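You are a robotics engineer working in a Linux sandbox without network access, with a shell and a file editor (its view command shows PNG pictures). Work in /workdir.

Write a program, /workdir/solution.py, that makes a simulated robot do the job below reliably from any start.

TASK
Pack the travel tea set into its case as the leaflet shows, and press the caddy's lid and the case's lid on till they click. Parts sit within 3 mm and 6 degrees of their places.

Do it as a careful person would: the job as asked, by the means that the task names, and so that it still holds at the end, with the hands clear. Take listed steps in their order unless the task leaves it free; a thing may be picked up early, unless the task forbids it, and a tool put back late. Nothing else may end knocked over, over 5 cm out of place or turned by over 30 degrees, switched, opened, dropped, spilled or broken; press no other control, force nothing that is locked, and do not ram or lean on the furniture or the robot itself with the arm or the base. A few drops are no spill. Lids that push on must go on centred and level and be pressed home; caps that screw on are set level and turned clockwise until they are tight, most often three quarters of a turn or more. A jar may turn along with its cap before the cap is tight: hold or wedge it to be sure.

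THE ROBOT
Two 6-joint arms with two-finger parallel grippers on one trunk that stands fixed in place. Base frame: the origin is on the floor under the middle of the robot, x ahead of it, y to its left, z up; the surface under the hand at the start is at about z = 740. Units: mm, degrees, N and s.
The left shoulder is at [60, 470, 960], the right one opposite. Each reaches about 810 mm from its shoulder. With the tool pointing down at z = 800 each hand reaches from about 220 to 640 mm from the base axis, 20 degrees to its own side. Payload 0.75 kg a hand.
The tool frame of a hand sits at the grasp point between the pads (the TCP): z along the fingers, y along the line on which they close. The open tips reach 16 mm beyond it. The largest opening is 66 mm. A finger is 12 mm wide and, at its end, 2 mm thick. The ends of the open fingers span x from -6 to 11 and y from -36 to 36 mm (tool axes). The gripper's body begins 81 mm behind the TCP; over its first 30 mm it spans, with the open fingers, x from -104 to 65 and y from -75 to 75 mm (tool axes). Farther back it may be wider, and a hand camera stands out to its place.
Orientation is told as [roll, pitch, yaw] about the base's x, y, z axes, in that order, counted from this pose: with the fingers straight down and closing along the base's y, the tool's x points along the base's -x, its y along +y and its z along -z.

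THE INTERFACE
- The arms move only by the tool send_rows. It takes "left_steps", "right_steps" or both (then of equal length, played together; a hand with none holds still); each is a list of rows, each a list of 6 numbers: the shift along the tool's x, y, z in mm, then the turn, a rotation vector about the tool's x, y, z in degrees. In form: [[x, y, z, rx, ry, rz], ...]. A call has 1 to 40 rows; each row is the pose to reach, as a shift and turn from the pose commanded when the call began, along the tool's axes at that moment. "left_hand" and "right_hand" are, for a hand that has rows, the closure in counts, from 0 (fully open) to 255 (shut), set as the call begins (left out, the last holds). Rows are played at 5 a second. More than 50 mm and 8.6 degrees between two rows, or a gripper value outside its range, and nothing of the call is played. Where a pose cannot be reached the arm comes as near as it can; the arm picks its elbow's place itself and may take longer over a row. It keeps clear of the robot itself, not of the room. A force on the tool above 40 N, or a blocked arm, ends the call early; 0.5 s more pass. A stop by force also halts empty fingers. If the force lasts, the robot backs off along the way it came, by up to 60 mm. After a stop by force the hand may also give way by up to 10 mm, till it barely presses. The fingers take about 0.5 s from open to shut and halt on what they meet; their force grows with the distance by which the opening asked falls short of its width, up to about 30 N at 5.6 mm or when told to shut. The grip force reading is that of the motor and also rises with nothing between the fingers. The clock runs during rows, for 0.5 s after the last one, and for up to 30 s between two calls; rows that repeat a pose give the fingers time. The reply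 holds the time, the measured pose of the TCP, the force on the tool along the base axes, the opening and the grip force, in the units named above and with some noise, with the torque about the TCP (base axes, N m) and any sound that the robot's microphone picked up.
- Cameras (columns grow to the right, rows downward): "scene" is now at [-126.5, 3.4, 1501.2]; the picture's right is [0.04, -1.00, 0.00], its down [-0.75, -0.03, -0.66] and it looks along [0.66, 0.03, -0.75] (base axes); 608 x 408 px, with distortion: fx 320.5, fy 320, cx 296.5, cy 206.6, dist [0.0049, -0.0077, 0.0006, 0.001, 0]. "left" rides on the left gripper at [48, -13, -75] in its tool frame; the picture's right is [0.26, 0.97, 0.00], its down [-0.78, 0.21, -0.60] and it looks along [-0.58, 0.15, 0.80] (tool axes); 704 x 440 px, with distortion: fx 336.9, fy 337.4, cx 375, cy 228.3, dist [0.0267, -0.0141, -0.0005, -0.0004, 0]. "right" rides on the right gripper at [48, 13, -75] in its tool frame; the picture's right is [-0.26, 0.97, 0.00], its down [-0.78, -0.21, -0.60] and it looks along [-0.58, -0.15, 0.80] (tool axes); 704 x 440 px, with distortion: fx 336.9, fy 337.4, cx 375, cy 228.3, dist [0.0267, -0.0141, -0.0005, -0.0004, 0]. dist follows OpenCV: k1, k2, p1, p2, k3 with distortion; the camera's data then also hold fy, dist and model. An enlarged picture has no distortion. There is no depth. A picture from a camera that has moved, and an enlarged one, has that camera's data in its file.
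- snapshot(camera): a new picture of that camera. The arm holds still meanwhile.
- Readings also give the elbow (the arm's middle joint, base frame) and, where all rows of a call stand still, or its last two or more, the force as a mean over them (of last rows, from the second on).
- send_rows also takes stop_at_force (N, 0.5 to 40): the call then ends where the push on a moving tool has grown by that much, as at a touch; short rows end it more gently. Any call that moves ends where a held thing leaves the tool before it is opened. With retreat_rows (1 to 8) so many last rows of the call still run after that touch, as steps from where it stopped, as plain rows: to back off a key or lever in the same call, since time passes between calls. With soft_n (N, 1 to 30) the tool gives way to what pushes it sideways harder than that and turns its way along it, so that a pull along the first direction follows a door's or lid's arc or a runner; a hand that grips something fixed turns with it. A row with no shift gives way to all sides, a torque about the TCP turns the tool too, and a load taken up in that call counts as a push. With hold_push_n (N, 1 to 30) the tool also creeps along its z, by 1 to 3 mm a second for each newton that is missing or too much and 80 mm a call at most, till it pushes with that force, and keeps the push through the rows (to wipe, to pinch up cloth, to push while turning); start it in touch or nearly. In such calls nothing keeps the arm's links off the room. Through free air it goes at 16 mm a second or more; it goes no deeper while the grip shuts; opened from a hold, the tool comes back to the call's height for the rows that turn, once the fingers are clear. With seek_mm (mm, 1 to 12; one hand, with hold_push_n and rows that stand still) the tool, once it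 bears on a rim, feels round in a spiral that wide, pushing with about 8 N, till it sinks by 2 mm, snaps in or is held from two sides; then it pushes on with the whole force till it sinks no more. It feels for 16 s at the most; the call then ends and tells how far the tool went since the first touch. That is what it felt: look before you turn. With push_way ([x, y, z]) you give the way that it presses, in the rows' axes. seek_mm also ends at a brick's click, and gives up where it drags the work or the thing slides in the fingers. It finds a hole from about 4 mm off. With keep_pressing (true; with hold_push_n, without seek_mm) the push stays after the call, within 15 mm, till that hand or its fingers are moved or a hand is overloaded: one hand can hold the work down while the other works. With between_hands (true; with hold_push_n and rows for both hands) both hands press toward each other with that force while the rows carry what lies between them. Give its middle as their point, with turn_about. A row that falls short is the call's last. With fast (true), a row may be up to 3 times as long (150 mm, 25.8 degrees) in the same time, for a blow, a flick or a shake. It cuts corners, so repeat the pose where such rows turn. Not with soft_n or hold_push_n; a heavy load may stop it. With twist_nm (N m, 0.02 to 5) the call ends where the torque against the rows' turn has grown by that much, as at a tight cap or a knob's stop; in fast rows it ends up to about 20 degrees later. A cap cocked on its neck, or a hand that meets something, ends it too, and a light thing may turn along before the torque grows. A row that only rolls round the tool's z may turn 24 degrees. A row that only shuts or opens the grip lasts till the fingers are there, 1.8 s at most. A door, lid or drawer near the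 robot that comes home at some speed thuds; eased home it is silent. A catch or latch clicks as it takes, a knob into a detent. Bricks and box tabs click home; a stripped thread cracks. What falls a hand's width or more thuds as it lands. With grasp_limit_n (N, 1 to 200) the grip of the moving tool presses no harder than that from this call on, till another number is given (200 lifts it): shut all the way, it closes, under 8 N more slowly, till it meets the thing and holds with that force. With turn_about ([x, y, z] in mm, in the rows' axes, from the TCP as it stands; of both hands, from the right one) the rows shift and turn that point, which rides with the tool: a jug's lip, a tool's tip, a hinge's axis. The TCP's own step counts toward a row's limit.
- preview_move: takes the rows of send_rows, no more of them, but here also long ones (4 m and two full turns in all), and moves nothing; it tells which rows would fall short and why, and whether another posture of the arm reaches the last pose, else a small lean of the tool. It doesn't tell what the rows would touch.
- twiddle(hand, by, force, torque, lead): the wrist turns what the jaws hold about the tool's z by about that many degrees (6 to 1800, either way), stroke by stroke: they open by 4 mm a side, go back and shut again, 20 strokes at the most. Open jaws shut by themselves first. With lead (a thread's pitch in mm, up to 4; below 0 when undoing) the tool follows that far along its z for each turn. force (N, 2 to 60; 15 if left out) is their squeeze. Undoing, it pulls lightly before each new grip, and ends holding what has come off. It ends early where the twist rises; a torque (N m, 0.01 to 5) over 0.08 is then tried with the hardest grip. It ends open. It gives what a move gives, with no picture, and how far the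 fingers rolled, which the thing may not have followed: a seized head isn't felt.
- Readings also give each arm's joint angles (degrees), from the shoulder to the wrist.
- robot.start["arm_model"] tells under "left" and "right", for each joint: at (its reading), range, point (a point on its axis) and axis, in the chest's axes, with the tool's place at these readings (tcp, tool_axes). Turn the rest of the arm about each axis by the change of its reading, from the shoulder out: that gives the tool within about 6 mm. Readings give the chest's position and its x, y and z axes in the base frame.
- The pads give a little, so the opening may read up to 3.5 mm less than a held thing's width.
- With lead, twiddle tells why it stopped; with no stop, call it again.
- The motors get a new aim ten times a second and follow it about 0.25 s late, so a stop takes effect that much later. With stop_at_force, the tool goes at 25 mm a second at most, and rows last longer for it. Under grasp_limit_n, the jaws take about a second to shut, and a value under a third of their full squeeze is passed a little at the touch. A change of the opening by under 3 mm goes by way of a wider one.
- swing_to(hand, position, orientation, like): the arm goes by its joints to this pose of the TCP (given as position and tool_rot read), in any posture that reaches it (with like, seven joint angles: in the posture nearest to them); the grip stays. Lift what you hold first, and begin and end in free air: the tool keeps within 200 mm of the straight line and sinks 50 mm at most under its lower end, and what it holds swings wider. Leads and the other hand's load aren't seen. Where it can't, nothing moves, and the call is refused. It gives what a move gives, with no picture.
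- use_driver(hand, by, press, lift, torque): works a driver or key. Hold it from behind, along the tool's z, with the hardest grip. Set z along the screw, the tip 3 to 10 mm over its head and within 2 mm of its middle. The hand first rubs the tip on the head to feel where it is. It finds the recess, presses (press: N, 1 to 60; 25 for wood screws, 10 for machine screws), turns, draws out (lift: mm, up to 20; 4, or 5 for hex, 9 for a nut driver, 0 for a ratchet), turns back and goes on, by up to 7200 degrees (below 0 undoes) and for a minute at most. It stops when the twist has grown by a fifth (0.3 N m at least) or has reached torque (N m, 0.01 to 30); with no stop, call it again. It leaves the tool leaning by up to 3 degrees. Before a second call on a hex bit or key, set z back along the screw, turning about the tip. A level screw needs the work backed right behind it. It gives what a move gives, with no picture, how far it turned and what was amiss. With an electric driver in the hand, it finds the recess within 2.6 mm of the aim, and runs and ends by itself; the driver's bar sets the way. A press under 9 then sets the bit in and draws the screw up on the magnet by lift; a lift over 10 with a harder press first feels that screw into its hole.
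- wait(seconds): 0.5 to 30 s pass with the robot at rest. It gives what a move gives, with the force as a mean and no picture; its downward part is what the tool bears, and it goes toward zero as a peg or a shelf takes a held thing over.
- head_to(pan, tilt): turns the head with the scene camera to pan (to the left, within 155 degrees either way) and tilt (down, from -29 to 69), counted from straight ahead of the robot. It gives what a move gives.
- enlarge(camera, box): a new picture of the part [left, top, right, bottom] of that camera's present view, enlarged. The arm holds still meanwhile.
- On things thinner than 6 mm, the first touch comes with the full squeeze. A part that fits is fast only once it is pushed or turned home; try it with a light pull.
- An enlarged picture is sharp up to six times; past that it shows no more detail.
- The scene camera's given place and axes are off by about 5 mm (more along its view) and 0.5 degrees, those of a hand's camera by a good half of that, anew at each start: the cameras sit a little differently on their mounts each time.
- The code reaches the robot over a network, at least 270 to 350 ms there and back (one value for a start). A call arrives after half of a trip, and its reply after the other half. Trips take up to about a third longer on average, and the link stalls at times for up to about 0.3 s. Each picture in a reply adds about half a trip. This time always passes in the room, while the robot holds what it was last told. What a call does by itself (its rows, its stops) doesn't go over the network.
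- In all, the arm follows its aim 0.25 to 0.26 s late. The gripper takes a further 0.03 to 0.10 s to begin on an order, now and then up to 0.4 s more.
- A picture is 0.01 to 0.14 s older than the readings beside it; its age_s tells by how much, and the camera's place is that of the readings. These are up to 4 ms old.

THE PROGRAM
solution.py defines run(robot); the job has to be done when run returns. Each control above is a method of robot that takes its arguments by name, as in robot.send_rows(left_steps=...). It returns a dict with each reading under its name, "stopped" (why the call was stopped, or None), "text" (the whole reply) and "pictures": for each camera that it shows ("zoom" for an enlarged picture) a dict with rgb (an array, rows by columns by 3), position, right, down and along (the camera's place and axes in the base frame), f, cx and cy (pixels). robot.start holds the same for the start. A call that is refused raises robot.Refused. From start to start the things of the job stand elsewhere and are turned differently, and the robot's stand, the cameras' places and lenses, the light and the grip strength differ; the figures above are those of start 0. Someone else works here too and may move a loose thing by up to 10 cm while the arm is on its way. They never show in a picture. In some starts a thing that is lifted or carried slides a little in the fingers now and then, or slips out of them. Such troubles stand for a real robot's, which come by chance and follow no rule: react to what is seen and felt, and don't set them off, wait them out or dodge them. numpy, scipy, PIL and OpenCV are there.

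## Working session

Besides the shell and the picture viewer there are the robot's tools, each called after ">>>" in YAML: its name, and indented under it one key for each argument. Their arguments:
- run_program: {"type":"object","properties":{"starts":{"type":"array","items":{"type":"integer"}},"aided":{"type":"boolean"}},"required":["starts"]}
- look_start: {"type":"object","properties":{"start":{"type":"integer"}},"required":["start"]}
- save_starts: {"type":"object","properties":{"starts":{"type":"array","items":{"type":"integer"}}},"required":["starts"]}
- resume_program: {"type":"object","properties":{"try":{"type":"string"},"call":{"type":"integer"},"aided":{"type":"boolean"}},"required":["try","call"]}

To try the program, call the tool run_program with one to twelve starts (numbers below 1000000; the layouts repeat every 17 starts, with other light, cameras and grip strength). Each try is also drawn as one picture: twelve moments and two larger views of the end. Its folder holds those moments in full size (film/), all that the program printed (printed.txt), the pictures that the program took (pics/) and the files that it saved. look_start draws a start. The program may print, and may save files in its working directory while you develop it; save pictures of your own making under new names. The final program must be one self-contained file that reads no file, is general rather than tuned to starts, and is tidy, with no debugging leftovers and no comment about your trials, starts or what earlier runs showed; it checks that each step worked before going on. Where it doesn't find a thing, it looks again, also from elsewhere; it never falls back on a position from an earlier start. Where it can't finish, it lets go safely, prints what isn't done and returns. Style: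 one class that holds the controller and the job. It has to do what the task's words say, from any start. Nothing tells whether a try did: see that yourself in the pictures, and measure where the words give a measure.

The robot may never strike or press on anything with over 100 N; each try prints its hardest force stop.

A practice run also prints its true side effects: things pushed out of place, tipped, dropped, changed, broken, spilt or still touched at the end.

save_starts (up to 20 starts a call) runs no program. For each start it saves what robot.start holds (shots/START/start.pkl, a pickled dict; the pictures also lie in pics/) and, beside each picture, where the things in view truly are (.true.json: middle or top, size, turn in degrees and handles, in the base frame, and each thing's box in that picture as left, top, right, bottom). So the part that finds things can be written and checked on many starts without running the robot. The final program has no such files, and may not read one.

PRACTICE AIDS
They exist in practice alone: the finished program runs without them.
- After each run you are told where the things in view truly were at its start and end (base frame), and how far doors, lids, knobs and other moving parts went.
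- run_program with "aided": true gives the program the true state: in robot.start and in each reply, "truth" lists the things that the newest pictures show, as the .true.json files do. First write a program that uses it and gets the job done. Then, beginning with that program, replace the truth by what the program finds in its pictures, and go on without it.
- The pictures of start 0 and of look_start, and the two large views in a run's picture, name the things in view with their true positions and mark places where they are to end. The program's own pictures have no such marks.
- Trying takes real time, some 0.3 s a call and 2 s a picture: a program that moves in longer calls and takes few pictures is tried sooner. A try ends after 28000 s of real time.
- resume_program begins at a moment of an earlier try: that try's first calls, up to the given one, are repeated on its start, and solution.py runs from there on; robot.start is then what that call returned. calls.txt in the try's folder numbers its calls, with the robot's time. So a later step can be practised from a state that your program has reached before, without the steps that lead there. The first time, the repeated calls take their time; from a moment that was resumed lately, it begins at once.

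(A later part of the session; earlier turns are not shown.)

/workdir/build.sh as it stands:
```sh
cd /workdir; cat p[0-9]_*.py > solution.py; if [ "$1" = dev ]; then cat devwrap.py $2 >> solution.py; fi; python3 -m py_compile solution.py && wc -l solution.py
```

```bash
cd /workdir && cat p6_job.py | head -520
```

```text
# ---------------------------------------------------------------- grips and steps

FULL_OPENING = 66.0

# The spot on a part where the fingers bear (they close along its y), how far the tips reach below
# that, how thick the part is there, and how wide the fingers stand before and after they hold it.
Grip = namedtuple('Grip', 'spot depth width before after')


def grips(height, *rest, offset=0):
    return [Grip(upright(0, y, height), *rest) for y in sorted({offset, -offset})]


def web_grips():
    """The case is taken by the foam between two of its wells."""
    for (*first, near, _), (*second, far, _) in permutations(WELLS.values(), 2):
        way = np.subtract(second, first)
        width = norm(way) - near - far
        if width < 45:
            spot = upright(*first + unit(way) * (near + width / 2), FOAM_TOP - 4, np.arctan2(way[1], way[0]) / RAD - 90)
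            yield Grip(spot, 5, width, width + 16, width + 14)


GRIPS = {
    'case': list(web_grips()),
    'pitcher': grips(50, 10, 2.5, 18, 9, offset=34.8),
    'teapot': grips(40, 4, 7.5, 20, 13, offset=33.2),
    'strainer': grips(29, 7, 7.3, 20, 12, offset=28.9),
    'teapot lid': grips(24, 6, 15, 36, 26),
    'cup': grips(29, 8, 52, 66, 59),
    'caddy': grips(42, 7, 44, 62, 50),
    'caddy lid': grips(10, 5.5, 46, 62, 54),
    'scoop': grips(14, 4.5, 2.5, 13, 8, offset=9.75),
    'persimmon': grips(12, 3, 38, 56, 43),
    'case lid': grips(86, 13, 16, 44, 36),
}
EMPTY = 0.9                                         # the opening below which nothing is held
WEIGHTS = {'case': 3.0, 'case lid': 1.7}            # N that the arm bears; the other parts hardly count
SKEWS = {'case': 10, 'case lid': 13, 'scoop': 13}   # how far askew the fingers may take these, to reach them

# Where a part goes, the height of its foot in the case, how far above that seat it first meets what
# takes it in, how far above the seat it is let go, and how closely it follows the part below it.
Step = namedtuple('Step', 'kind place foot entry drop follow', defaults=[0])
PLACES = {**{name: well[:2] for name, well in WELLS.items()}, 'slot': SLOT[:2], 'top': (0, 0)}
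LEAFLET = [
    Step('pitcher', 'pot', 8, 30, 0.5),
    Step('teapot', 'pot', 27, 36, 1, follow=0.6),
    Step('strainer', 'pot', 38, 29, 13.5, follow=0.7),
    Step('teapot lid', 'pot', 62, 10, 0.5, follow=0.6),
    *[Step('cup', well, 14.5 + 9.7 * layer, 12, 4.5) for layer in range(3) for well in ('cups 1', 'cups 2')],
    Step('caddy', 'caddy', 8, 30, 0.5),
    Step('caddy lid', 'caddy', 59, 7, 0, follow=1),
    Step('scoop', 'slot', 31, 7, 0.5),
    Step('persimmon', 'persimmon', 24, 14, 6.5),
    Step('case lid', 'top', 30, 8, 0),
]
SNAP_LIDS = ('caddy lid', 'case lid')

# How a part is handled: hold is the tool's pose in the part's frame, and turn is the part's turn,
# which does not show on it, against the place where it goes.
Plan = namedtuple('Plan', 'cost arm grip lean hold turn')


class Setback(Exception):
    """Something went amiss; the step is begun again after a fresh look."""


def paced(start, orders):
    """The same poses, with more between those that lie too far apart for one row."""
    result = []
    for order in orders:
        twist = gap(start, order)
        count = int(max(norm(twist[:3]) / 49, norm(twist[3:]) / 8.4)) + 1
        result += [nudged(start, twist * (k + 1) / count) for k in range(count)]
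        start = order
    return result


def at_least(tool, height):
    """The pose, raised to this height if it lies lower."""
    return shifted(tool, Z * max(height - tool[2, 3], 0))


# ---------------------------------------------------------------- the job

class Packer:
    """Drives the robot through the job."""
    HOME = np.array([365.0, 10.0])   # where both hands reach all over the case from above
    PARKING = np.array([340.0, 450.0, 1070.0])
    LOOKOUTS = [(380, 330, 900), (350, 120, 900), (260, 480, 930), (260, 100, 930), (470, 420, 930), (470, 180, 930)]
    WATCH_POSTS = [(-122, 20, -8), (-75, 15, -3), (-100, 20, -6), (-135, 15, -8), (-60, 15, 0)]   # bearing, lean, turn
    NUDGES = [(0, 0), (0, 0), (-1, 0), (1, 0), (0, -1), (0, 1), *product((-1.5, 1.5), repeat=2)]
    MAP_PITCH = 5

    def __init__(self, robot):
        self.robot, self.belief = robot, Belief()
        self.arms = [Arm(self.belief, side, robot.start) for side in ('left', 'right')]
        self.head = Frame(self.belief, pose(), spread(6, 0.6))
        self.case = Thing(self.belief, 'case')
        self.things = [self.case] + [Thing(self.belief, step.kind) for step in LEAFLET]
        self.stacks = {place: [] for place in PLACES}
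        self.bare = self.back = None   # the chart of the table
        self.in_work = None            # the part of the present step, once it is chosen

    # ------------------------------------------------------------ the job, step by step

    def run(self):
        steps = list(LEAFLET)
        try:
            self.persist(self.get_ready)
            while steps:
                self.persist(self.pack, steps[0])
                steps.pop(0)
        except Exception as trouble:
            print(f'Giving up: {trouble}. Not done:', ', '.join(step.kind for step in steps))
        try:
            self.persist(self.clear_hands, tries=3)
        except Setback as setback:
            print(f'The hands are not clear: {setback}.')

    def persist(self, action, *arguments, tries=10):
        """Does something; after a setback it frees the hands, looks at all again and begins anew."""
        for attempt in range(tries):
            try:
                if attempt:
                    self.clear_hands()
                    self.survey()
                return action(*arguments)
            except (Setback, self.robot.Refused) as setback:
                print(f'Setback: {setback}.')
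                last = setback
        raise Setback(last)

    def get_ready(self):
        """Finds all the things, and learns from them how each arm's readings err."""
        for arm in self.arms:
            self.match(Picture(self.robot.start['pictures'][arm.side]), arm.camera, arm.tool, fingers(arm.opening))
            self.swing(arm, self.PARKING * [1, arm.sign, 1])
        self.call('head_to', pan=0, tilt=52)
        self.survey()
        for arm in self.arms:
            for lookout in self.LOOKOUTS[:2]:
                self.look_out(arm, lookout)

    def pack(self, step):
        """Puts the next part in its seat, unless an earlier attempt has left it there."""
        self.bring_case()
        part = self.choose(step)
        if part.parent is not self.case or not self.sits(part, step):
            plan = self.plan(part, shifted(self.seat(step), Z * step.drop))
            if plan is None or plan.lean > 20 and self.plan(part).lean > 10 or plan.arm.skew(part.pose @ plan.hold) > 6:
                self.set_aside(part)
                plan = self.plan(part, shifted(self.seat(step), Z * step.drop))
            self.pick(part, plan)
            self.insert(part, plan, step)
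        if part.kind in SNAP_LIDS:
            self.press_home(part)
        off = gap(self.seat(step), part.pose)[:2]
        print(f'Packed the {part.kind}: {norm(off):.1f} mm, {tilt_of(part.pose):.0f} deg off' + ', clicked' * part.snapped)
        self.stacks[step.place].append(part)
        self.in_work = None

    def choose(self, step):
        """The part for a step: the one in work, looked for in the case if it is not on the table, or the nearest."""
        if self.case.lost:
            raise Setback('the case is not to be seen')
        if self.in_work and (self.in_work.lost or self.in_work.parent is self.case):
            self.search_case(self.in_work, step)
            if not self.in_work.lost:
                return self.in_work
        loose = [thing for thing in self.loose_parts() if thing.kind == step.kind]
        if not loose:
            raise Setback(f'the {step.kind} is not to be seen')
        self.in_work = min(loose, key=lambda thing: norm(thing.place - self.case.place))
        return self.in_work

    def seat(self, step, follow=0):
        """The pose in which a part belongs, or a share of the way from there to the middle of the part below."""
        spot = np.array(PLACES[step.place], float)
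        for below in self.stacks[step.place][-1:]:
            spot += follow * (apply(below.local, Z * below.shape.height)[:2] - spot)
        return self.case.pose @ upright(*spot, step.foot)

    def sits(self, part, step, above=0.0):
        """Whether a part lies level in its seat, or at most so far above it. Wells and rims hold most parts centred."""
        off, tilt = gap(self.seat(step), part.pose), tilt_of(part.pose)
        leeway = 2.2 + 0.3 * part.misses if part.kind in ('cup', 'teapot lid') else 4
        return norm(off[:2]) < leeway and tilt < 5 and -4 < off[2] < above + 4 - tilt * RAD * part.shape.radius / 2

    def bring_case(self):
        """Clears the way for the case and slides it to where both hands work well."""
        if self.case.lost or norm(self.case.place[:2] - self.HOME) < 45 and abs(wrapped(yaw_of(self.case.pose) - 90, 180)) < 25:
            return
        routes = [self.route(self.HOME + [0, aside], lateness) for aside in (0, 25) for lateness in (1, 0.4, 2.5, 0.1, 10)]
        route = min(routes, key=lambda route: sum(thing.shape.radius ** 2 for thing in self.in_the_way(route)))
        swept = np.vstack([apply(where, self.case.shape.outline * share) for where in route for share in (0.3, 0.7, 1.1)])
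        for thing in self.in_the_way(route):
            self.set_aside(thing, swept)
        plan = self.plan(self.case, route[-1])
        if plan is None:
            return
        arm = plan.arm
        self.grasp(self.case, plan)
        self.move(arm, *[shifted(where @ plan.hold, Z * 2) for where in route[1:]], speed=70, free=False)
        self.move(arm, route[-1] @ plan.hold, speed=40, free=False)
        self.let_go(arm)
        self.case.reset(upright(*self.case.place[:2], TABLE, yaw_of(self.case.pose)), doubt_on_table(4, 3))
        self.inspect(arm, self.case)

    def route(self, end, lateness):
        """Poses that take the case to lie across the robot at the end; it turns early or late on the way."""
        start, yaw = self.case.place[:2], yaw_of(self.case.pose)
        turn = wrapped(90 - yaw, 180)
        return [upright(*start + (end - start) * share ** max(1, 1 / lateness), TABLE, yaw + turn * share ** max(1, lateness))
                for share in np.linspace(0, 1, 15)]

    def in_the_way(self, route):
        def blocks(thing):
            outline = apply(thing.pose, thing.shape.outline)
            rooms = [self.case.shape.distance(apply(inverse(where), outline)).min() for where in route]
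            return min(rooms) < min(20, rooms[0] - 1)
        return sorted(filter(blocks, self.loose_parts()), key=lambda thing: thing.place[0])

    def loose_parts(self):
        return [thing for thing in self.things[1:] if thing.parent is None and not thing.lost]

    def set_aside(self, part, keep_clear=(), dig=True):
        """Moves a part to a free spot within easy reach; first, if need be, what keeps the hand from it."""
        reach = self.plan(part)
        if dig and (reach is None or reach.cost > reach.lean ** 2 / 10 + 200):
            reach = self.plan(part, ignore=self.loose_parts())
            hand = apply(part.pose @ reach.hold, hand_points(reach.grip.before)) if reach else np.zeros((1, 3))
            for thing in self.loose_parts():
                if thing is not part and thing.room(hand) < 5:
                    self.set_aside(thing, np.vstack([hand, *keep_clear]), dig=False)
        reach = self.plan(part)
        if reach is None:
            raise Setback(f'the {part.kind} is out of reach')
        for spot in self.free_spots(part, reach.arm, keep_clear):
            plan = self.plan(part, spot)
            if plan and plan.cost < reach.cost + 150:
                self.pick(part, plan)
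                return self.set_down(plan.arm, spot @ plan.turn)
        raise Setback(f'there is no room for the {part.kind}')

    # ------------------------------------------------------------ handling

    def grasp(self, part, plan):
        """Closes in on a part, looking twice, and shuts the fingers on it."""
        if plan is None:
            raise Setback(f'there is no way to take the {part.kind}')
        arm, grip = plan.arm, plan.grip

        def above(up):
            tool = part.pose @ plan.hold
            return arm.eased(shifted(tool, Z * (part.top - tool[2, 3] + up)))
        self.hover(arm, above(55))
        self.inspect(arm, part)
        self.come_down(arm, at_least(above(12), self.clearance(arm, above(12), margin=4, stray=0)), speed=100)
        self.inspect(arm, part)
        self.move(arm, above(3), speed=40, opening=grip.before)
        self.settle(arm, above(3), 0.7)
        goal = arm.eased(part.pose @ plan.hold)
        self.move(arm, goal, speed=40)
        self.settle(arm, goal, 0.7, tries=2)
        self.settle(arm, goal, 1.3, tries=2)
        if norm(gap(arm.tool.pose, goal)[:3]) > 5:
            raise Setback(f'the fingers did not get down round the {part.kind}')
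        self.set_fingers(arm, 0)
        if arm.opening < EMPTY or abs(arm.opening - grip.width) > 7:
            self.set_fingers(arm, grip.before)
            raise Setback(f'the fingers did not close on the {part.kind}')
        arm.load, arm.grip, arm.origin, arm.borne = part, grip, part.pose, WEIGHTS.get(part.kind, 0.0)
        part.ride_on(arm.tool)
        part.loosen(spread((0.7, 1, 0.7), (3, 2, 1)))

    def pick(self, part, plan):
        """Takes a part, lifts it, and sees that it has come along."""
        self.grasp(part, plan)
        self.move(plan.arm, shifted(plan.arm.tool.pose, Z * 25), speed=60, free=False)
        self.inspect(plan.arm, part)
        if norm(gap(plan.hold, inverse(part.local))[:3]) > 8:
            raise Setback(f'the {part.kind} has slid in the fingers')

    def let_go(self, arm):
        """Opens the fingers as far as needed and draws them up and back, to where the camera sees the spot."""
        part, arm.load, arm.borne = arm.load, None, 0.0
        part.ride_on(None)
        self.send(arm, [arm.order_for(arm.joints, 0)] * 2, arm.grip.after)
        self.hover(arm, at_least(arm.tool.pose, part.top + 47), speed=100, alone=False)

    def set_down(self, arm, spot):
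        """Puts the held part down; by feel, if it is not seen how it hangs in the fingers."""
        part = arm.load
        self.travel(arm, at_least(spot @ inverse(part.local), self.clearance(arm, spot @ inverse(part.local))))
        seen = False
        with suppress(Setback):
            self.inspect(arm, part)
            seen = True
        tool = spot @ inverse(part.local)
        heights = [height for height in (58, 46, 34, 22, 10) if height < arm.tool.place[2] - tool[2, 3] - 6]
        blocked = self.lower(arm, tool, heights, speed=60, slack=13) > 13 or self.lower(arm, tool, [-0.5], speed=25) > 13
        if blocked and seen:
            raise Setback(f'something stands where the {part.kind} was to go')
        self.let_go(arm)
        part.reset(spot, doubt_on_table(3, 4))
        self.inspect(arm, part)

    def insert(self, part, plan, step):
        """Lowers the held part into its seat, lets go, and sees that it sits."""
        arm = plan.arm

        def goal(up, nudge=(0, 0), follow=step.follow):
            return shifted(self.seat(step, follow) @ plan.turn @ inverse(part.local), [*nudge, up])
        if part.kind == 'case lid':
            self.take_watch(self.other(arm))
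            self.travel(arm, goal(70), alone=False)
            self.inspect(arm, part)
        else:
            self.hover(arm, goal(step.entry + 35))
            self.inspect(arm, self.case, part, glimpse=self.stacks[step.place][-1:])
        for nudge in self.NUDGES:
            if self.hold_cost(arm, goal(step.drop), plan.grip.width, [part] + self.below(self.seat(step)), skew=2) == np.inf:
                raise Setback(f'the {part.kind} hangs askew in the fingers')
            self.come_down(arm, goal(step.entry + 6), speed=70)
            self.look_over(arm, part, step)
            slid = (plan.hold - inverse(part.local))[2, 3]
            if slid > 7:
                raise Setback(f'the {part.kind} has slid too far up in the fingers')
            self.move(arm, goal(step.entry + 2, nudge), speed=40)
            self.settle(arm, goal(step.entry + 2, nudge))
            drop = step.drop + np.clip(slid, 0, 5) * (step.drop > 1)
            stages = sorted({max(step.entry - depth, drop) for depth in (10, 40)}, reverse=True)
            lag = self.lower(arm, goal(0, nudge), stages, speed=30)
            if lag > 3 and arm.tool.place[2] < goal(drop + 9)[2, 3]:
                self.press(arm, arm.tool.pose, 4)
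            elif lag <= 3 and step.place == 'pot':
                self.settle(arm, goal(drop, follow=0), 0.6, tries=3)   # draws the nested parts to the middle of their well
            for thing in [self.case] + self.stacks[step.place]:
                thing.loosen(doubt_on_table(0.5, 0.3))
            self.look_over(arm, part, step)
            if part.snapped or self.sits(part, step, drop):
                break
        else:
            raise Setback(f'the {part.kind} does not go in')
        self.let_go(arm)
        part.reset(inverse(self.case.pose) @ self.seat(step) @ plan.turn, spread(1.5, 2.5), self.case)
        self.inspect(arm, part, glimpse=[self.case])
        if not part.snapped and not self.sits(part, step):
            part.misses += 1
            raise Setback(f'the {part.kind} does not sit right')

    def take_watch(self, arm):
        """Sets a hand low beside the case, from where it sees how the lid comes down."""
        posts = []
        for bearing, lean, turn in self.WATCH_POSTS:
            place = upright(*self.case.place, bearing * arm.sign) @ pose((-260, 0, 70))
            posts.append(place @ pose(rotation=rot(Z * turn * arm.sign) @ rot(-Y * lean) @ DOWN))
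        self.travel(arm, max(posts, key=lambda post: post[0, 3] > 260 and arm.reaches(post)))
        self.inspect(arm, self.case)

    def look_over(self, arm, part, step):
        """Measures a held part against what is to take it in. The case's lid hides that from its own hand."""
        if part.kind != 'case lid':
            return self.inspect(arm, part, glimpse=[self.case] + self.stacks[step.place][-1:])
        self.inspect(arm, part)
        watcher = self.other(arm)
        picture = self.look(watcher)
        for thing in (self.case, part):
            self.measure(picture, watcher.camera, thing)

    def lower(self, arm, tool, heights, speed, slack=7):
        """Goes down in stages, so that a part that catches is not forced, and tells how far it stayed behind."""
        lag = 0
        for height in heights:
            goal = shifted(tool, Z * height)
            self.move(arm, goal, speed=speed, free=False)
            lag = arm.tool.place[2] - goal[2, 3]
            if lag > slack:
                break
        return lag

    def press(self, arm, tool, force):
        """Bears straight down on what the tool touches at this pose."""
        joints = arm.joints_for(shifted(tool, -Z * 2))
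        ways = np.sign(joints - arm.joints_for(tool)) * [0, 1, 1, 0, 0, 0]
        self.send(arm, [arm.order_for(joints, ways, Z * (force - less)) for less in (3, 1, 0, 0)])

    def press_home(self, lid):
        """Presses a lid with the shut fingers, harder and harder, till it clicks."""
        top = upright(*apply(lid.pose, Z * lid.shape.height), yaw_of(lid.pose)) @ pose(rotation=DOWN)
        arm, tool = min(((arm, top @ upright(0, 0, 0, yaw)) for arm in self.arms for yaw in range(0, 360, 90)),
                        key=lambda choice: self.hold_cost(*choice, 0, [lid], skew=30))
        self.hover(arm, shifted(tool, Z * 50))
        self.inspect(arm, lid)
        tool = arm.eased(pose(apply(lid.pose, Z * lid.shape.height), tool[:3, :3]))
        self.move(arm, shifted(tool, Z * 4), speed=60, opening=0)
        self.settle(arm, shifted(tool, Z * 4), 0.7)
        self.move(arm, shifted(tool, -Z), speed=20, free=False)
        touch = arm.tool.pose
        for force in (8, 14, 19, 23, 27):
            if force < 20 or not lid.snapped:
                self.press(arm, touch, force)
        self.hover(arm, shifted(tool, Z * 50), speed=100)
        self.inspect(arm, lid, glimpse=[self.case])
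        if not lid.snapped:
            raise Setback(f'the {lid.kind} did not click')

    def clear_hands(self):
        """Puts back what a hand holds, and parks both."""
        for arm in self.arms:
            if arm.load is self.case:
                self.let_go(arm)
            elif arm.load:
                self.set_down(arm, arm.origin)
            self.park(arm)

    # ------------------------------------------------------------ planning

    def plan(self, part, seat=None, ignore=()):
        """The least awkward way to take a part and, if a seat is given, to put it there."""
        turns = [upright(0, 0, 0, yaw) for yaw in range(0, 360, part.shape.period or 15)]
        below = [] if seat is None else self.below(seat)
        best = None
        for lean, arm, grip in product(range(0, 51, 5), self.arms, GRIPS[part.kind]):
            cost = lean ** 2 / 10
            if best and cost > best.cost:
                break
            stance = grip.spot @ pose(rotation=rot(-Y * lean) @ DOWN) @ pose(Z * grip.depth)
            if part is not self.case:
                cost += max(-arm.sign * inverse(stance)[1, 3], 0)   # on the camera's side it hangs half out of sight

            def easiest(where, *how):
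                costs = [self.hold_cost(arm, where @ turn @ stance, *how) for turn in turns]
                return min(costs), turns[np.argmin(costs)]
            taking, take = easiest(part.pose, grip.before, [*self.below(part.pose), *ignore], SKEWS.get(part.kind, 0))
            putting, put = (0, take) if seat is None or taking == np.inf else easiest(seat, grip.after, [part] + below)
            if cost + taking + putting < (best.cost if best else np.inf):
                best = Plan(cost + taking + putting, arm, grip, lean, take @ stance, put @ inverse(take))
        return best

    def below(self, where):
        return [thing for thing in self.things if thing.distance(where[:3, 3]) < 0]

    def hold_cost(self, arm, wanted, opening, but, skew=0):
        """How awkward it is to have the tool here, leaning by up to skew more; infinite where it cannot be."""
        tool = arm.eased(wanted) if skew else wanted
        extra = norm(gap(wanted, tool)[3:])
        if extra > skew or not arm.reaches(tool):
            return np.inf
        points = apply(tool, hand_points(opening))
        near = [thing for thing in self.things if thing not in but and norm(thing.place - tool[:3, 3]) < 330]
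        rooms = np.array([thing.room(points) for thing in near])
        if np.any(rooms < 0):
            return np.inf
        beyond = np.max(points[:, 0] - 0.35 * (points[:, 2] - TABLE) - np.interp(points[:, 1], *self.back)) + 10
        roll = arm.solve(arm.flange_for(tool))[5]
        return (np.sum(np.maximum(14 - rooms, 0) ** 2) + max(beyond, 0) * 5 + (roll / 40) ** 2 + extra ** 2
                + max(arm.stretch(tool) - 565, 0) / 2)

    def free_spots(self, part, arm, keep_clear):
        """Places on the table for a part, best first. The case's lid keeps its turn; the scoop points at the shoulder."""
        grid = level_grid(TABLE, self.MAP_PITCH)
        free = np.pad(self.bare, 1)
        rooms = [cv2.distanceTransform(free, cv2.DIST_L2, 5)[1:-1, 1:-1] * self.MAP_PITCH]
        rooms += [thing.distance(grid) for thing in self.things if thing is not part]
        if len(keep_clear):
            rooms.append(KDTree(keep_clear[:, :2]).query(grid[..., :2])[0])
        offsets = grid[:55, :55] - grid[27, 27]
        footprint = part.distance(part.place + offsets) < 0 if part.kind in WEIGHTS else norm(offsets) < part.shape.radius
        room = cv2.erode(np.min(rooms, axis=0), footprint.astype(np.uint8))
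        stretch = norm(grid[..., :2] - arm.shoulder[:2])
        cost = np.maximum(40 - room, 0) ** 2 / 5 + np.maximum(np.abs(stretch - 480) - 65, 0) + norm(grid - part.place) / 10
        cost[(room < 18) | (np.abs(stretch - 420) > 160)] = np.inf
        while cost.min() < np.inf:
            spot = grid.reshape(-1, 3)[cost.argmin()]
            cost[norm(grid - spot) < 70] = np.inf
            yield upright(*spot, yaw_of(part.pose) if part.kind in WEIGHTS else np.arctan2(*(spot - arm.shoulder)[1::-1]) / RAD)

    # ------------------------------------------------------------ seeing

    def survey(self):
        """Finds anew all that stands on the table; what the head does not see, the hands look for."""
        standing = [thing for thing in self.things if thing.parent is None]
        for thing in standing:
            thing.lost = not any(part.kind == 'case lid' for part in self.contents(thing))
        view = Overview(self.panorama(), self.head.pose)
        self.identify(view, self.head)
        self.chart(view)
        for arm, lookout in product(self.arms, self.LOOKOUTS):
            if any(thing.lost for thing in standing):
                self.look_out(arm, lookout)

    def contents(self, holder):
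        return [thing for thing in self.things if thing.parent is holder]

    def search_case(self, part, step):
        """Looks for a part where it was left in the case, at its seat, and on the foam."""
        for arm in self.arms:
            places = [part.pose] if part.parent is self.case else []
            self.travel(arm, pose((*self.seat(step)[:2, 3], TABLE + 160), DOWN))
            picture = self.look(arm)
            part.ride_on(None)
            part.lost = True
            self.measure(picture, arm.camera, self.case)
            view = Overview(picture, arm.camera.pose)
            places += [self.seat(step)] + [sighting.pose for sighting in view.sightings(part.kind, 1, TABLE + FOAM_TOP)]
            for place in places:
                part.reset(inverse(self.case.pose) @ place, spread(3, 4), self.case)
                if self.measure(picture, arm.camera, part, mishap=part.drift()[1]) and part.local[2, 3] > step.foot - 4:
                    part.lost = False
                    return
            part.reset(NOWHERE, spread(1, 1))

    def chart(self, view):
        """Maps where there is table with nothing on it but things of the set, and how far back that goes."""
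        grid = level_grid(TABLE, self.MAP_PITCH)
        rays = (self.head.place - grid) / (self.head.place[2] - TABLE)
        bare = view.bare(grid)
```

```bash
cd /workdir && sed -n 520,730p p6_job.py
```

```text
        bare = view.bare(grid)
        for thing, share in product(self.things, (0, 0.5, 1)):
            if not thing.lost:
                bare |= thing.distance(grid + rays * share * (thing.top - TABLE)) < 12
        self.bare = cv2.medianBlur(bare.astype(np.uint8), 5)
        behind = (self.bare == 0) & (grid[..., 0] > 560) & (self.bare[len(grid) // 2] > 0)
        self.back = grid[0, :, 1], np.where(behind, grid[..., 0], WORK_AREA[1, 0]).min(axis=0)

    def panorama(self):
        """The work area as the head sees it, pieced together from enlarged pictures."""
        whole = Picture(self.robot.snapshot(camera='scene')['pictures']['scene'])
        if not self.head.local[:3, 3].any():
            self.head.local = whole.camera
        corners = whole.pixels(apply(inverse(whole.camera), list(product(*WORK_AREA.T, (TABLE, TABLE + 60)))))
        low, high = np.maximum(corners.min(axis=0), 0), np.minimum(corners.max(axis=0), whole.size - 1)
        size = (high - low) / [3, 2] + 4
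        boxes = [np.r_[corner, corner + size].round().tolist() for corner in product(
            np.linspace(low[0], high[0] - size[0], 3), np.linspace(low[1], high[1] - size[1], 2))]
        return stitched([self.robot.enlarge(camera='scene', box=box)['pictures']['zoom'] for box in boxes])

    def look_out(self, arm, lookout):
        self.travel(arm, pose(np.multiply(lookout, [1, arm.sign, 1]), DOWN))
        self.identify(Overview(self.look(arm), arm.camera.pose), arm.camera)

    def identify(self, view, camera):
        """Pairs what a view shows with the things on the table; only lost ones may have gone far."""
        waiting = [thing for thing in self.things if thing.parent is None]
        taken = [] if self.case.lost else [(self.case.shape, self.case.pose)]
        sightings = [sighting for kind, count in Counter(thing.kind for thing in waiting).items()
                     for sighting in view.sightings(kind, count, contents=self.contents(self.case) if kind == 'case' else ())]
        for merit, kind, where, seen in sorted(sightings, key=lambda sighting: (sighting.kind != 'case', -sighting.merit)):
            alike = [thing for thing in waiting if thing.kind == kind]
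            thing = min(alike, key=lambda thing: norm(thing.place - where[:3, 3]), default=None)
            overlaps = kind != 'case' and any(shape.distance(apply(inverse(other), where[:3, 3])) < 10 for shape, other in taken)
            if merit < 0.35 or thing is None or overlaps:
                continue
            where = where @ thing.shape.twin(inverse(where) @ thing.pose)
            expected, slopes = thing.seen_from(camera)
            off = gap(expected, view.back @ where)
            if off @ np.linalg.solve(self.belief.doubt(slopes) + spread(2, 3), off) > 16:
                if not thing.lost:
                    continue
                thing.reset(where, doubt_on_table(40, 20))
            seen = seen @ thing.shape.twin(inverse(seen) @ expected)
            if self.measure(view.picture, camera, thing, start=seen):
                thing.lost = False
                waiting.remove(thing)
                taken.append((thing.shape, where))

    def look(self, arm):
        picture = Picture(self.robot.snapshot(camera=arm.side)['pictures'][arm.side])
        arm.note_camera(picture.camera)
        return picture

    def inspect(self, arm, *things, glimpse=()):
        """Measures things with a hand's camera; those to glimpse need not show."""
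        picture = self.look(arm)
        for thing in (*glimpse, *things):
            usual, mishap = thing.drift()
            thing.loosen(usual)
            if not self.measure(picture, arm.camera, thing, mishap=mishap if thing in things else None) and thing in things:
                raise Setback(f'the {thing.kind} is not where it was')

    def measure(self, picture, camera, thing, **hints):
        back = inverse(camera.pose)
        picture.screens = [(other.shape, back @ other.pose) for other in self.things if other is not thing and not other.lost]
        picture.screens += [(fingers(arm.opening), back @ arm.tool.pose) for arm in self.arms]
        return self.match(picture, camera, thing, thing.shape, 0.35, **hints)

    def match(self, picture, camera, frame, shape, least=0.0, start=None, mishap=None):
        """Fits a shape where the frame is believed to be, or as far off as a mishap takes it, and learns from that."""
        expected, slopes = frame.seen_from(camera)
        doubt = self.belief.doubt(slopes) + spread(0.4, 0.4)
        fit = picture.fit(shape, expected, doubt, None if start is None else (start, spread(1.5, 1)))
        if mishap is not None:
            wider = doubt + slopes[:, frame.slots] @ mishap @ slopes[:, frame.slots].T
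            farther = picture.fit(shape, expected, wider)
            if farther and farther.score > max(fit.score if fit else 0, least) + 0.09:
                frame.loosen(mishap)
                fit, doubt = farther, wider
        if fit is None or fit.score < least:
            return False
        pull = (fit.information + np.linalg.inv(doubt)) @ gap(expected, fit.frame)
        softened = np.linalg.inv(np.eye(6) + fit.information @ spread(0.15, 0.25))
        self.belief.learn(slopes, softened @ fit.information, softened @ pull)
        return True

    # ------------------------------------------------------------ moving

    def other(self, arm):
        return self.arms[arm is self.arms[0]]

    def park(self, arm):
        spot = self.PARKING * [1, arm.sign, 1]
        if norm(arm.tool.place - spot) > 60:
            self.travel(arm, pose(spot, DOWN))
            self.swing(arm, spot)

    def clearance(self, arm, tool, margin=15, stray=100):
        """The height at which the hand and its load, posed like this, pass over all things, even if small ones stray."""
        points = hand_points(arm.opening if arm.load else FULL_OPENING)
        if arm.load:
            points = np.vstack([points, apply(arm.load.local, arm.load.shape.outline)])
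        spots = apply(arm.eased(tool), points)
        tops = np.full(len(spots), TABLE + 25 * bool(stray))
        for thing in self.things:
            if thing is not arm.load:
                near = thing.distance(spots) < margin + stray * (thing.parent is None and thing.kind not in WEIGHTS)
                tops[near] = np.maximum(tops[near], thing.top)
        return tool[2, 3] + margin + np.max(tops - spots[:, 2])

    def travel(self, arm, goal, speed=190, alone=True):
        """Goes up, over all that stands in the way, and down to the goal; as a rule the other arm makes room."""
        if alone and goal[2, 3] < self.PARKING[2] - 1 and not self.other(arm).load:
            self.park(self.other(arm))
        start = arm.tool.pose
        steps = [start] + arm.between(start, goal, int(norm(gap(start, goal)[:2]) / 15) + 1)
        heights = np.array([self.clearance(arm, step) for step in steps])
        if arm.load:
            return self.carry(arm, steps, heights)
        height = heights.max()
        corners = [at_least(end, height) for end in (start, goal) if height > end[2, 3] + 1]
        if arm.opening < FULL_OPENING - 2 and height > start[2, 3] + 1:
            self.move(arm, corners.pop(0), speed=speed, free=False)
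        self.move(arm, *corners, goal, speed=speed, opening=FULL_OPENING)

    def carry(self, arm, steps, heights):
        """Takes a load along gently, over one hump that is nowhere higher than it has to be."""
        heights[[0, -1]] = np.maximum(heights[[0, -1]], [steps[0][2, 3], steps[-1][2, 3]])
        heights = maximum_filter1d(heights, 3)
        heights = np.minimum(np.maximum.accumulate(heights), np.maximum.accumulate(heights[::-1])[::-1])
        path = [shifted(step, Z * (height - step[2, 3])) for step, height in zip(steps, heights)]
        self.move(arm, *path, steps[-1], speed=76)

    def hover(self, arm, tool, **how):
        """Travels to this pose, but drawn back toward the camera's side, from where the spot below is seen."""
        spot = shifted(tool, unit(tool[:3, 0] * [1, 1, 0]) * 27)
        self.travel(arm, at_least(spot, self.clearance(arm, spot)), **how)

    def come_down(self, arm, goal, speed):
        """Goes level till it is above the goal, and then straight down."""
        self.move(arm, at_least(goal, arm.tool.place[2]), goal, speed=speed)

    def move(self, arm, *goals, speed=190, opening=None, free=True):
        """Takes the tool through these poses in straight lines; in free air it has to arrive."""
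        path = [arm.tool.pose]
        for goal in goals:
            path += arm.between(path[-1], goal, int(norm(gap(path[-1], goal)[:3]) / speed * 5) + 1)
        joints = np.array([arm.joints] + [arm.joints_for(arm.eased(step)) for step in path[1:]])
        steps = np.diff(joints, axis=0)
        ways = np.sign(steps) * (np.abs(steps) > [0.03, 0.06, 0.08, 0.08, 0.1, 0.15])
        orders = [arm.order_for(*row, -Z * arm.borne) for row in zip(joints[1:], ways)]
        orders += [orders[-1], arm.order_for(joints[-1], 0.3 * ways[-1], -Z * arm.borne)]
        self.send(arm, paced(arm.commanded, orders), opening)
        if free and np.abs(joints[-1] - arm.joints).max() > 4:
            raise Setback(f'the {arm.side} arm did not get where it was sent')

    def settle(self, arm, goal, within=0.4, tries=6):
        """Corrects the pose till the readings agree with it."""
        bias = np.zeros(6)
        for attempt in range(tries):
            miss = gap(arm.tool.pose, arm.eased(goal))
            if norm(miss[:2]) < within and abs(miss[2]) < 3 * within and norm(miss[3:]) < 2 * within:
                break
            bias += 0.3 * miss * bool(attempt)
            self.move(arm, nudged(goal, bias), speed=40)

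    def set_fingers(self, arm, opening):
        self.send(arm, [arm.commanded] * 2, opening)

    def swing(self, arm, position):
        self.call('swing_to', hand=arm.side, position=list(position), orientation=[0, 0, 0])
        arm.commanded = pose(position, DOWN)

    def send(self, arm, orders, opening=None):
        """Plays commanded poses, and sets the opening of the fingers as they begin."""
        grip = {} if opening is None else {arm.side + '_hand': round(255 * (1 - opening / FULL_OPENING))}
        while orders:
            steps = [inverse(arm.commanded) @ order for order in orders[:40]]
            steps = list(takewhile(lambda step: norm(rotvec(step)) < 170, steps))
            rows = [np.r_[step[:3, 3], rotvec(step)].tolist() for step in steps]
            reply = self.call('send_rows', **{arm.side + '_steps': rows}, **grip)
            arm.commanded, orders = orders[len(steps) - 1], orders[len(steps):]
            short = any('out of reach' in key for key in reply)
            if reply['stopped'] or short:
                arm.commanded = arm.reading(reply)
            if arm.load and arm.opening < EMPTY:
                part, arm.load, arm.borne = arm.load, None, 0.0
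                part.reset(upright(*part.place[:2], TABLE, yaw_of(part.pose)), doubt_on_table(40, 20))
                raise Setback(f'the {part.kind} slipped out of the fingers')
            if reply['stopped'] or short:
                raise Setback(reply['stopped'] or f'the {arm.side} arm fell short')

    def call(self, control, **arguments):
        reply = getattr(self.robot, control)(**arguments)
        for arm in self.arms:
            before = arm.joints
            arm.note(reply)
            arm.tool.loosen(spread(0.2, 0.06) * min(norm(arm.joints - before) / 40, 1))
        if self.in_work and self.in_work.kind in SNAP_LIDS and 'snap' in str(reply.get('heard')):
            self.in_work.snapped = True
        return reply


def run(robot):
    Packer(robot).run()
```

```bash
cd /workdir && cat devwrap.py rs.py fs.py slips.py lg.sh; bash build.sh dev
```

```text
# ---- development wrapper
import pickle, traceback, builtins
_print=builtins.print
NAMES={'fitted travel case':'case','glass pitcher':'pitcher','travel teapot':'teapot','china strainer':'strainer','travel teapot lid':'teapot lid','travel cup':'cup','pocket caddy':'caddy','clay persimmon':'persimmon','bamboo leaf scoop':'scoop','pocket caddy lid':'caddy lid','travel case lid':'case lid'}
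np.set_printoptions(suppress=True,linewidth=200,precision=1)
class Proxy:
    def __init__(s,robot): s.r=robot; s.start=robot.start; s.Refused=robot.Refused; s.n=0; s.t=0; s.truth=robot.start.get('truth',[]); s.owner=None; s.calls=[]
    def __getattr__(s,name):
        def f(**k):
            s.n+=1; r=getattr(s.r,name)(**k); s.t=r.get('time',s.t); s.last=r
            s.calls.append((s.n,name,k,{a:b for a,b in r.items() if a not in('pictures',)},[(a.commanded,a.load and a.load.kind,0) for a in s.owner.arms]))
            if r.get('pictures'): s.truth=r.get('truth',[])
            if r.get('heard'): s.owner.report('  HEARD',r['heard'])
            for a in r:
                if 'reach' in a: s.owner.report('  SHORT',r[a])
            if r.get('stopped'): s.owner.report('  STOPPED',r['stopped'])
            return r
        return f
class Dev(Packer):
    def __init__(s,robot):
        p=Proxy(robot); p.owner=s; s.f=open('log.txt','w'); s.log=[]; s.notes=[]; super().__init__(p)
    def report(s,*a):
        if s.robot.t: _print(f'[{s.robot.n} {s.robot.t:.0f}s]',*a,file=s.f,flush=True)
        if not a[0].startswith((' ','packed')): _print(f'[{s.robot.n}]',str(' '.join(map(str,a)))[:70])
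    def say(s,*a):
        t=' '.join(a)
        s.report('packed: '+t[11:].split(':')[0] if t.startswith('Packed') else t.replace('Setback','setback').replace('Giving','giving'))
        if t.startswith('Giving'): traceback.print_exc(file=s.f)
    def sits(s,part,step,above=0.):
        s.report('  sits',part.kind,gap(s.seat(step),part.pose)[:3],round(tilt_of(part.pose),1)); return super().sits(part,step,above)
    def lower(s,arm,tool,heights,speed,**k):
        lag=super().lower(arm,tool,heights,speed,**k); h=arm.tool.place[2]-tool[2,3]-lag; s.report('  lower',round(h,1),gap(shifted(tool,Z*h),arm.tool.pose)); return lag
    def press(s,arm,tool,force):
        super().press(arm,tool,force); s.report('  press',force,gap(tool,arm.tool.pose),s.robot.last[arm.side+'_wrist_force'])
    def match(s,picture,camera,frame,shape,least=0.,**k):
        fits=[]; exp=frame.seen_from(camera)[0]
        def fit(*a): fits.append(Picture.fit(picture,*a)); return fits[-1]
        picture.fit=fit
        try: return super().match(picture,camera,frame,shape,least,**k)
        finally:
            del picture.fit; s.last_fit=fits[0]
            if len(fits)>1 and fits[1] and fits[1].score>max(fits[0].score if fits[0] else 0,least)+.09:
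                s.last_fit=fits[1]; s.report('  MOVED',gap(exp,fits[1].frame),fits[0] and round(fits[0].score,2),round(fits[1].score,2))
    def err(s,thing):
        mid=apply(thing.pose,Z*thing.shape.height/2); c=[t for t in s.robot.truth if NAMES.get(t['name'])==thing.kind]
        if not c: return ''
        t=min(c,key=lambda t:norm(mid-t['centre'])); return f"{mid-t['centre']} t{tilt_of(thing.pose):.0f}/{t['tilt']}".replace('  ',' ')
    def measure(s,picture,camera,thing,*a,**k):
        before=thing.pose; cam=camera.pose; ok=super().measure(picture,camera,thing,*a,**k); f=s.last_fit
        s.log.append(dict(n=s.robot.n,kind=thing.kind,before=before,cam=cam,fit=f and f.frame,score=f and f.score,screens=[(t.kind,t.pose) for t in s.things if t is not thing and not t.lost]))
        s.notes.append(f"{thing.kind} {f.score:.2f}/{f.seen} {s.err(thing)}" if f else f'{thing.kind} none'); return ok
    def flush(s,tag): s.report('   ',tag,' | '.join(s.notes)); s.notes=[]
    def inspect(s,arm,*a,**k):
        try: return super().inspect(arm,*a,**k)
        finally: s.flush('see')
    def identify(s,view,camera):
        super().identify(view,camera); n=len(s.notes); s.notes=s.notes[:2]; s.flush(f'identify {n} lost {[t.kind for t in s.things if t.lost]}')
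    def grasp(s,part,plan):
        if plan: s.report('  grasp',part.kind,part.place[:2].round(),plan.arm.side,'lean',plan.lean,'cost',round(plan.cost))
        super().grasp(part,plan); s.report('   width',plan.arm.opening)
    skip=-1
    def persist(s,action,*a,**k):
        i=LEAFLET.index(a[0]) if a else -1
        if i<s.skip and action!=s.clear_hands: return
        if action==s.pack:
            for t in s.things: t.shape=None
            s.dump(i)
            for t in s.things: t.shape=SHAPES[t.kind]
        return super().persist(action,*a,**k)
    def dump(s,i):
        class P(pickle.Pickler):
            def persistent_id(p,o): return o.__name__ if isinstance(o,type) and globals().get(o.__name__) is o and o.__name__ in('Belief','Frame','Thing','Arm','Grip') else None
        with open(f'state_{i}_{s.robot.n}.pkl','wb') as f: P(f,protocol=2).dump((i,s.robot.n,{k:v for k,v in s.__dict__.items() if k not in('robot','f','log','notes','last_fit')}))
    def restore(s,blob):
        import io,base64,zlib
        class U(pickle.Unpickler):
            def persistent_load(u,n): return globals()[n]
        s.skip,s.robot.n,d=U(io.BytesIO(zlib.decompress(base64.b64decode(blob)))).load(); k=s.skip; s.__dict__.update(d); s.skip=k
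        for t in s.things: t.shape=SHAPES[t.kind]
    def pack(s,step):
        if step.kind=='case lid' and s.robot.truth and not hasattr(s,'told'):
            s.told=1; out=[]
            for a in s.arms: s.park(a)
            s.robot.snapshot(camera='scene'); c=[t for t in s.robot.truth if NAMES.get(t['name'])=='case'][0]; B=inverse(upright(*c['centre'][:2],740,c['yaw']))
            for t in s.robot.truth:
                k=NAMES.get(t['name'])
                if k and 'case' not in k:
                    p=apply(B,t['centre'])-Z*SHAPES[k].height/2; off=min((p-[*PLACES[x.place],x.foot] for x in LEAFLET if x.kind==k),key=norm); out.append(f"{k} {off[0]:.0f},{off[1]:.0f},{off[2]:.0f}"+(f" TILT{t['tilt']}" if t['tilt']>2 else ''))
            s.report('  TRUE',' | '.join(out))
        super().pack(step)
def run(robot):
    if 'STATE' in globals(): robot.start.setdefault('pictures',{}); robot.start['pictures']={**{k:START_PIC for k in('left','right')},**robot.start['pictures']}
    d=Dev(robot); globals()['print']=d.say
    if 'STATE' in globals(): d.restore(STATE)
    try: d.run()
    except Exception: traceback.print_exc(file=d.f); raise
    finally: d.report('  end'); pickle.dump(d.log,open('log.pkl','wb')); pickle.dump(d.robot.calls,open('calls.pkl','wb'))
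START_PIC=dict(rgb=np.zeros((8,8,3),np.uint8),f=1,cx=0,cy=0,right=X,down=Y,along=Z,position=Z)
# python3 rs.py RUNPREFIX : retries and notable events for each try
import sys,glob,re
for f in sorted(glob.glob(f'/workdir/runs/{sys.argv[1]}*/log.txt')):
    out=[]; n=0; kind=None
    for l in open(f):
        c=re.match(r'\[(\d+)',l); c=c and c[1]
        if ' grasp ' in l: n=0; kind=re.search(r'grasp (.*?) \[',l)[1]
        if ' sits ' in l:
            n+=1
            if n==3: out.append(f'{c}:RETRY {kind}')
        if 'MOVED' in l:
            v=[float(x) for x in re.search(r'MOVED \[(.*?)\]',l)[1].split()]; out.append(f'{c}:mv {kind} {sum(x*x for x in v[:3])**.5:.0f}mm {sum(x*x for x in v[3:])**.5:.0f}d')
        if 'setback' in l: out.append(f'{c}:SB')
        if 'Traceback' in l or 'giving' in l: out.append('FAILED')
    print(f.split('/')[-2][4:],' | '.join(out))
# python3 fs.py RUNPREFIX : the last 'sits' of each part, and the TRUE line
import sys,glob,re
for f in sorted(glob.glob(f'/workdir/runs/{sys.argv[1]}*/log.txt')):
    out=[]; last=None; true=''
    for l in open(f):
        if ' sits ' in l: last=[float(x) for x in re.search(r'\[([-\d. ]*)\] ([\d.]+)$',l).expand(r'\1 \2').split()]
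        if 'packed:' in l and last: out.append(f"{last[0]:.1f},{last[1]:.1f}"+(f"t{last[3]:.0f}" if last[3]>2.5 else ''))
        if 'TRUE' in l: true=re.sub(r'[a-z ]+ (-?\d+,-?\d+),\S+',r'\1',l.split('TRUE')[1]).replace('-0','0').replace('|','').strip()
    print(f.split('/')[-2][9:],' '.join(out))
    if true: print('    T',true)
import pickle,glob,sys,numpy as np
np.set_printoptions(suppress=True,precision=0,linewidth=200)
N={'pitcher':'glass pitcher','teapot':'travel teapot','strainer':'china strainer','teapot lid':'travel teapot lid','cup':'travel cup','caddy':'pocket caddy','persimmon':'clay persimmon','scoop':'bamboo leaf scoop','caddy lid':'pocket caddy lid','case lid':'travel case lid','case':'fitted travel case'}
for f in sorted(glob.glob(f'runs/{sys.argv[1]}*/calls.pkl')):
    C=pickle.load(open(f,'rb')); g={}; picks=0
    for i,(n,name,k,r,arms) in enumerate(C):
        if name!='send_rows': continue
        s='left' if 'left_steps' in k else 'right'; load=arms[s=='right'][1]
        if k.get(s+'_hand')==255 and len(k[s+'_steps'])==2: g[s]=(n,r['time'],np.array(r[s+'_position']),r[s+'_gripper_width']); picks+=1
        if load and (r[s+'_gripper_width']<0.9 or 'left the tool' in str(r['stopped'])):
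            p=np.array(r[s+'_position']); after=''
            for c in C[i+1:i+14]:
                if c[1]=='snapshot':
                    T=[t for t in c[3].get('truth',[]) if t['name']==N[load]]
                    if T: t=min(T,key=lambda t:np.hypot(*(np.array(t['centre'])-p)[:2])); after=f"{np.array(t['centre'])} tilt {t['tilt']}"; break
            print(f[5:16],n,load,f'pick#{picks}',f'calls+{n-g[s][0]} t+{r["time"]-g[s][1]:.1f}','moved',p-g[s][2],'from',g[s][2],str(r['stopped'])[11:17],'/',len(k[s+'_steps']),r.get('heard',''),'->',after)
awk -v a=$2 -v b=$3 '{n=substr($1,2)+0; if(n>=a&&n<=b)print}' /workdir/runs/$1/log.txt | cut -c1-${4:-170}
1697 solution.py
```

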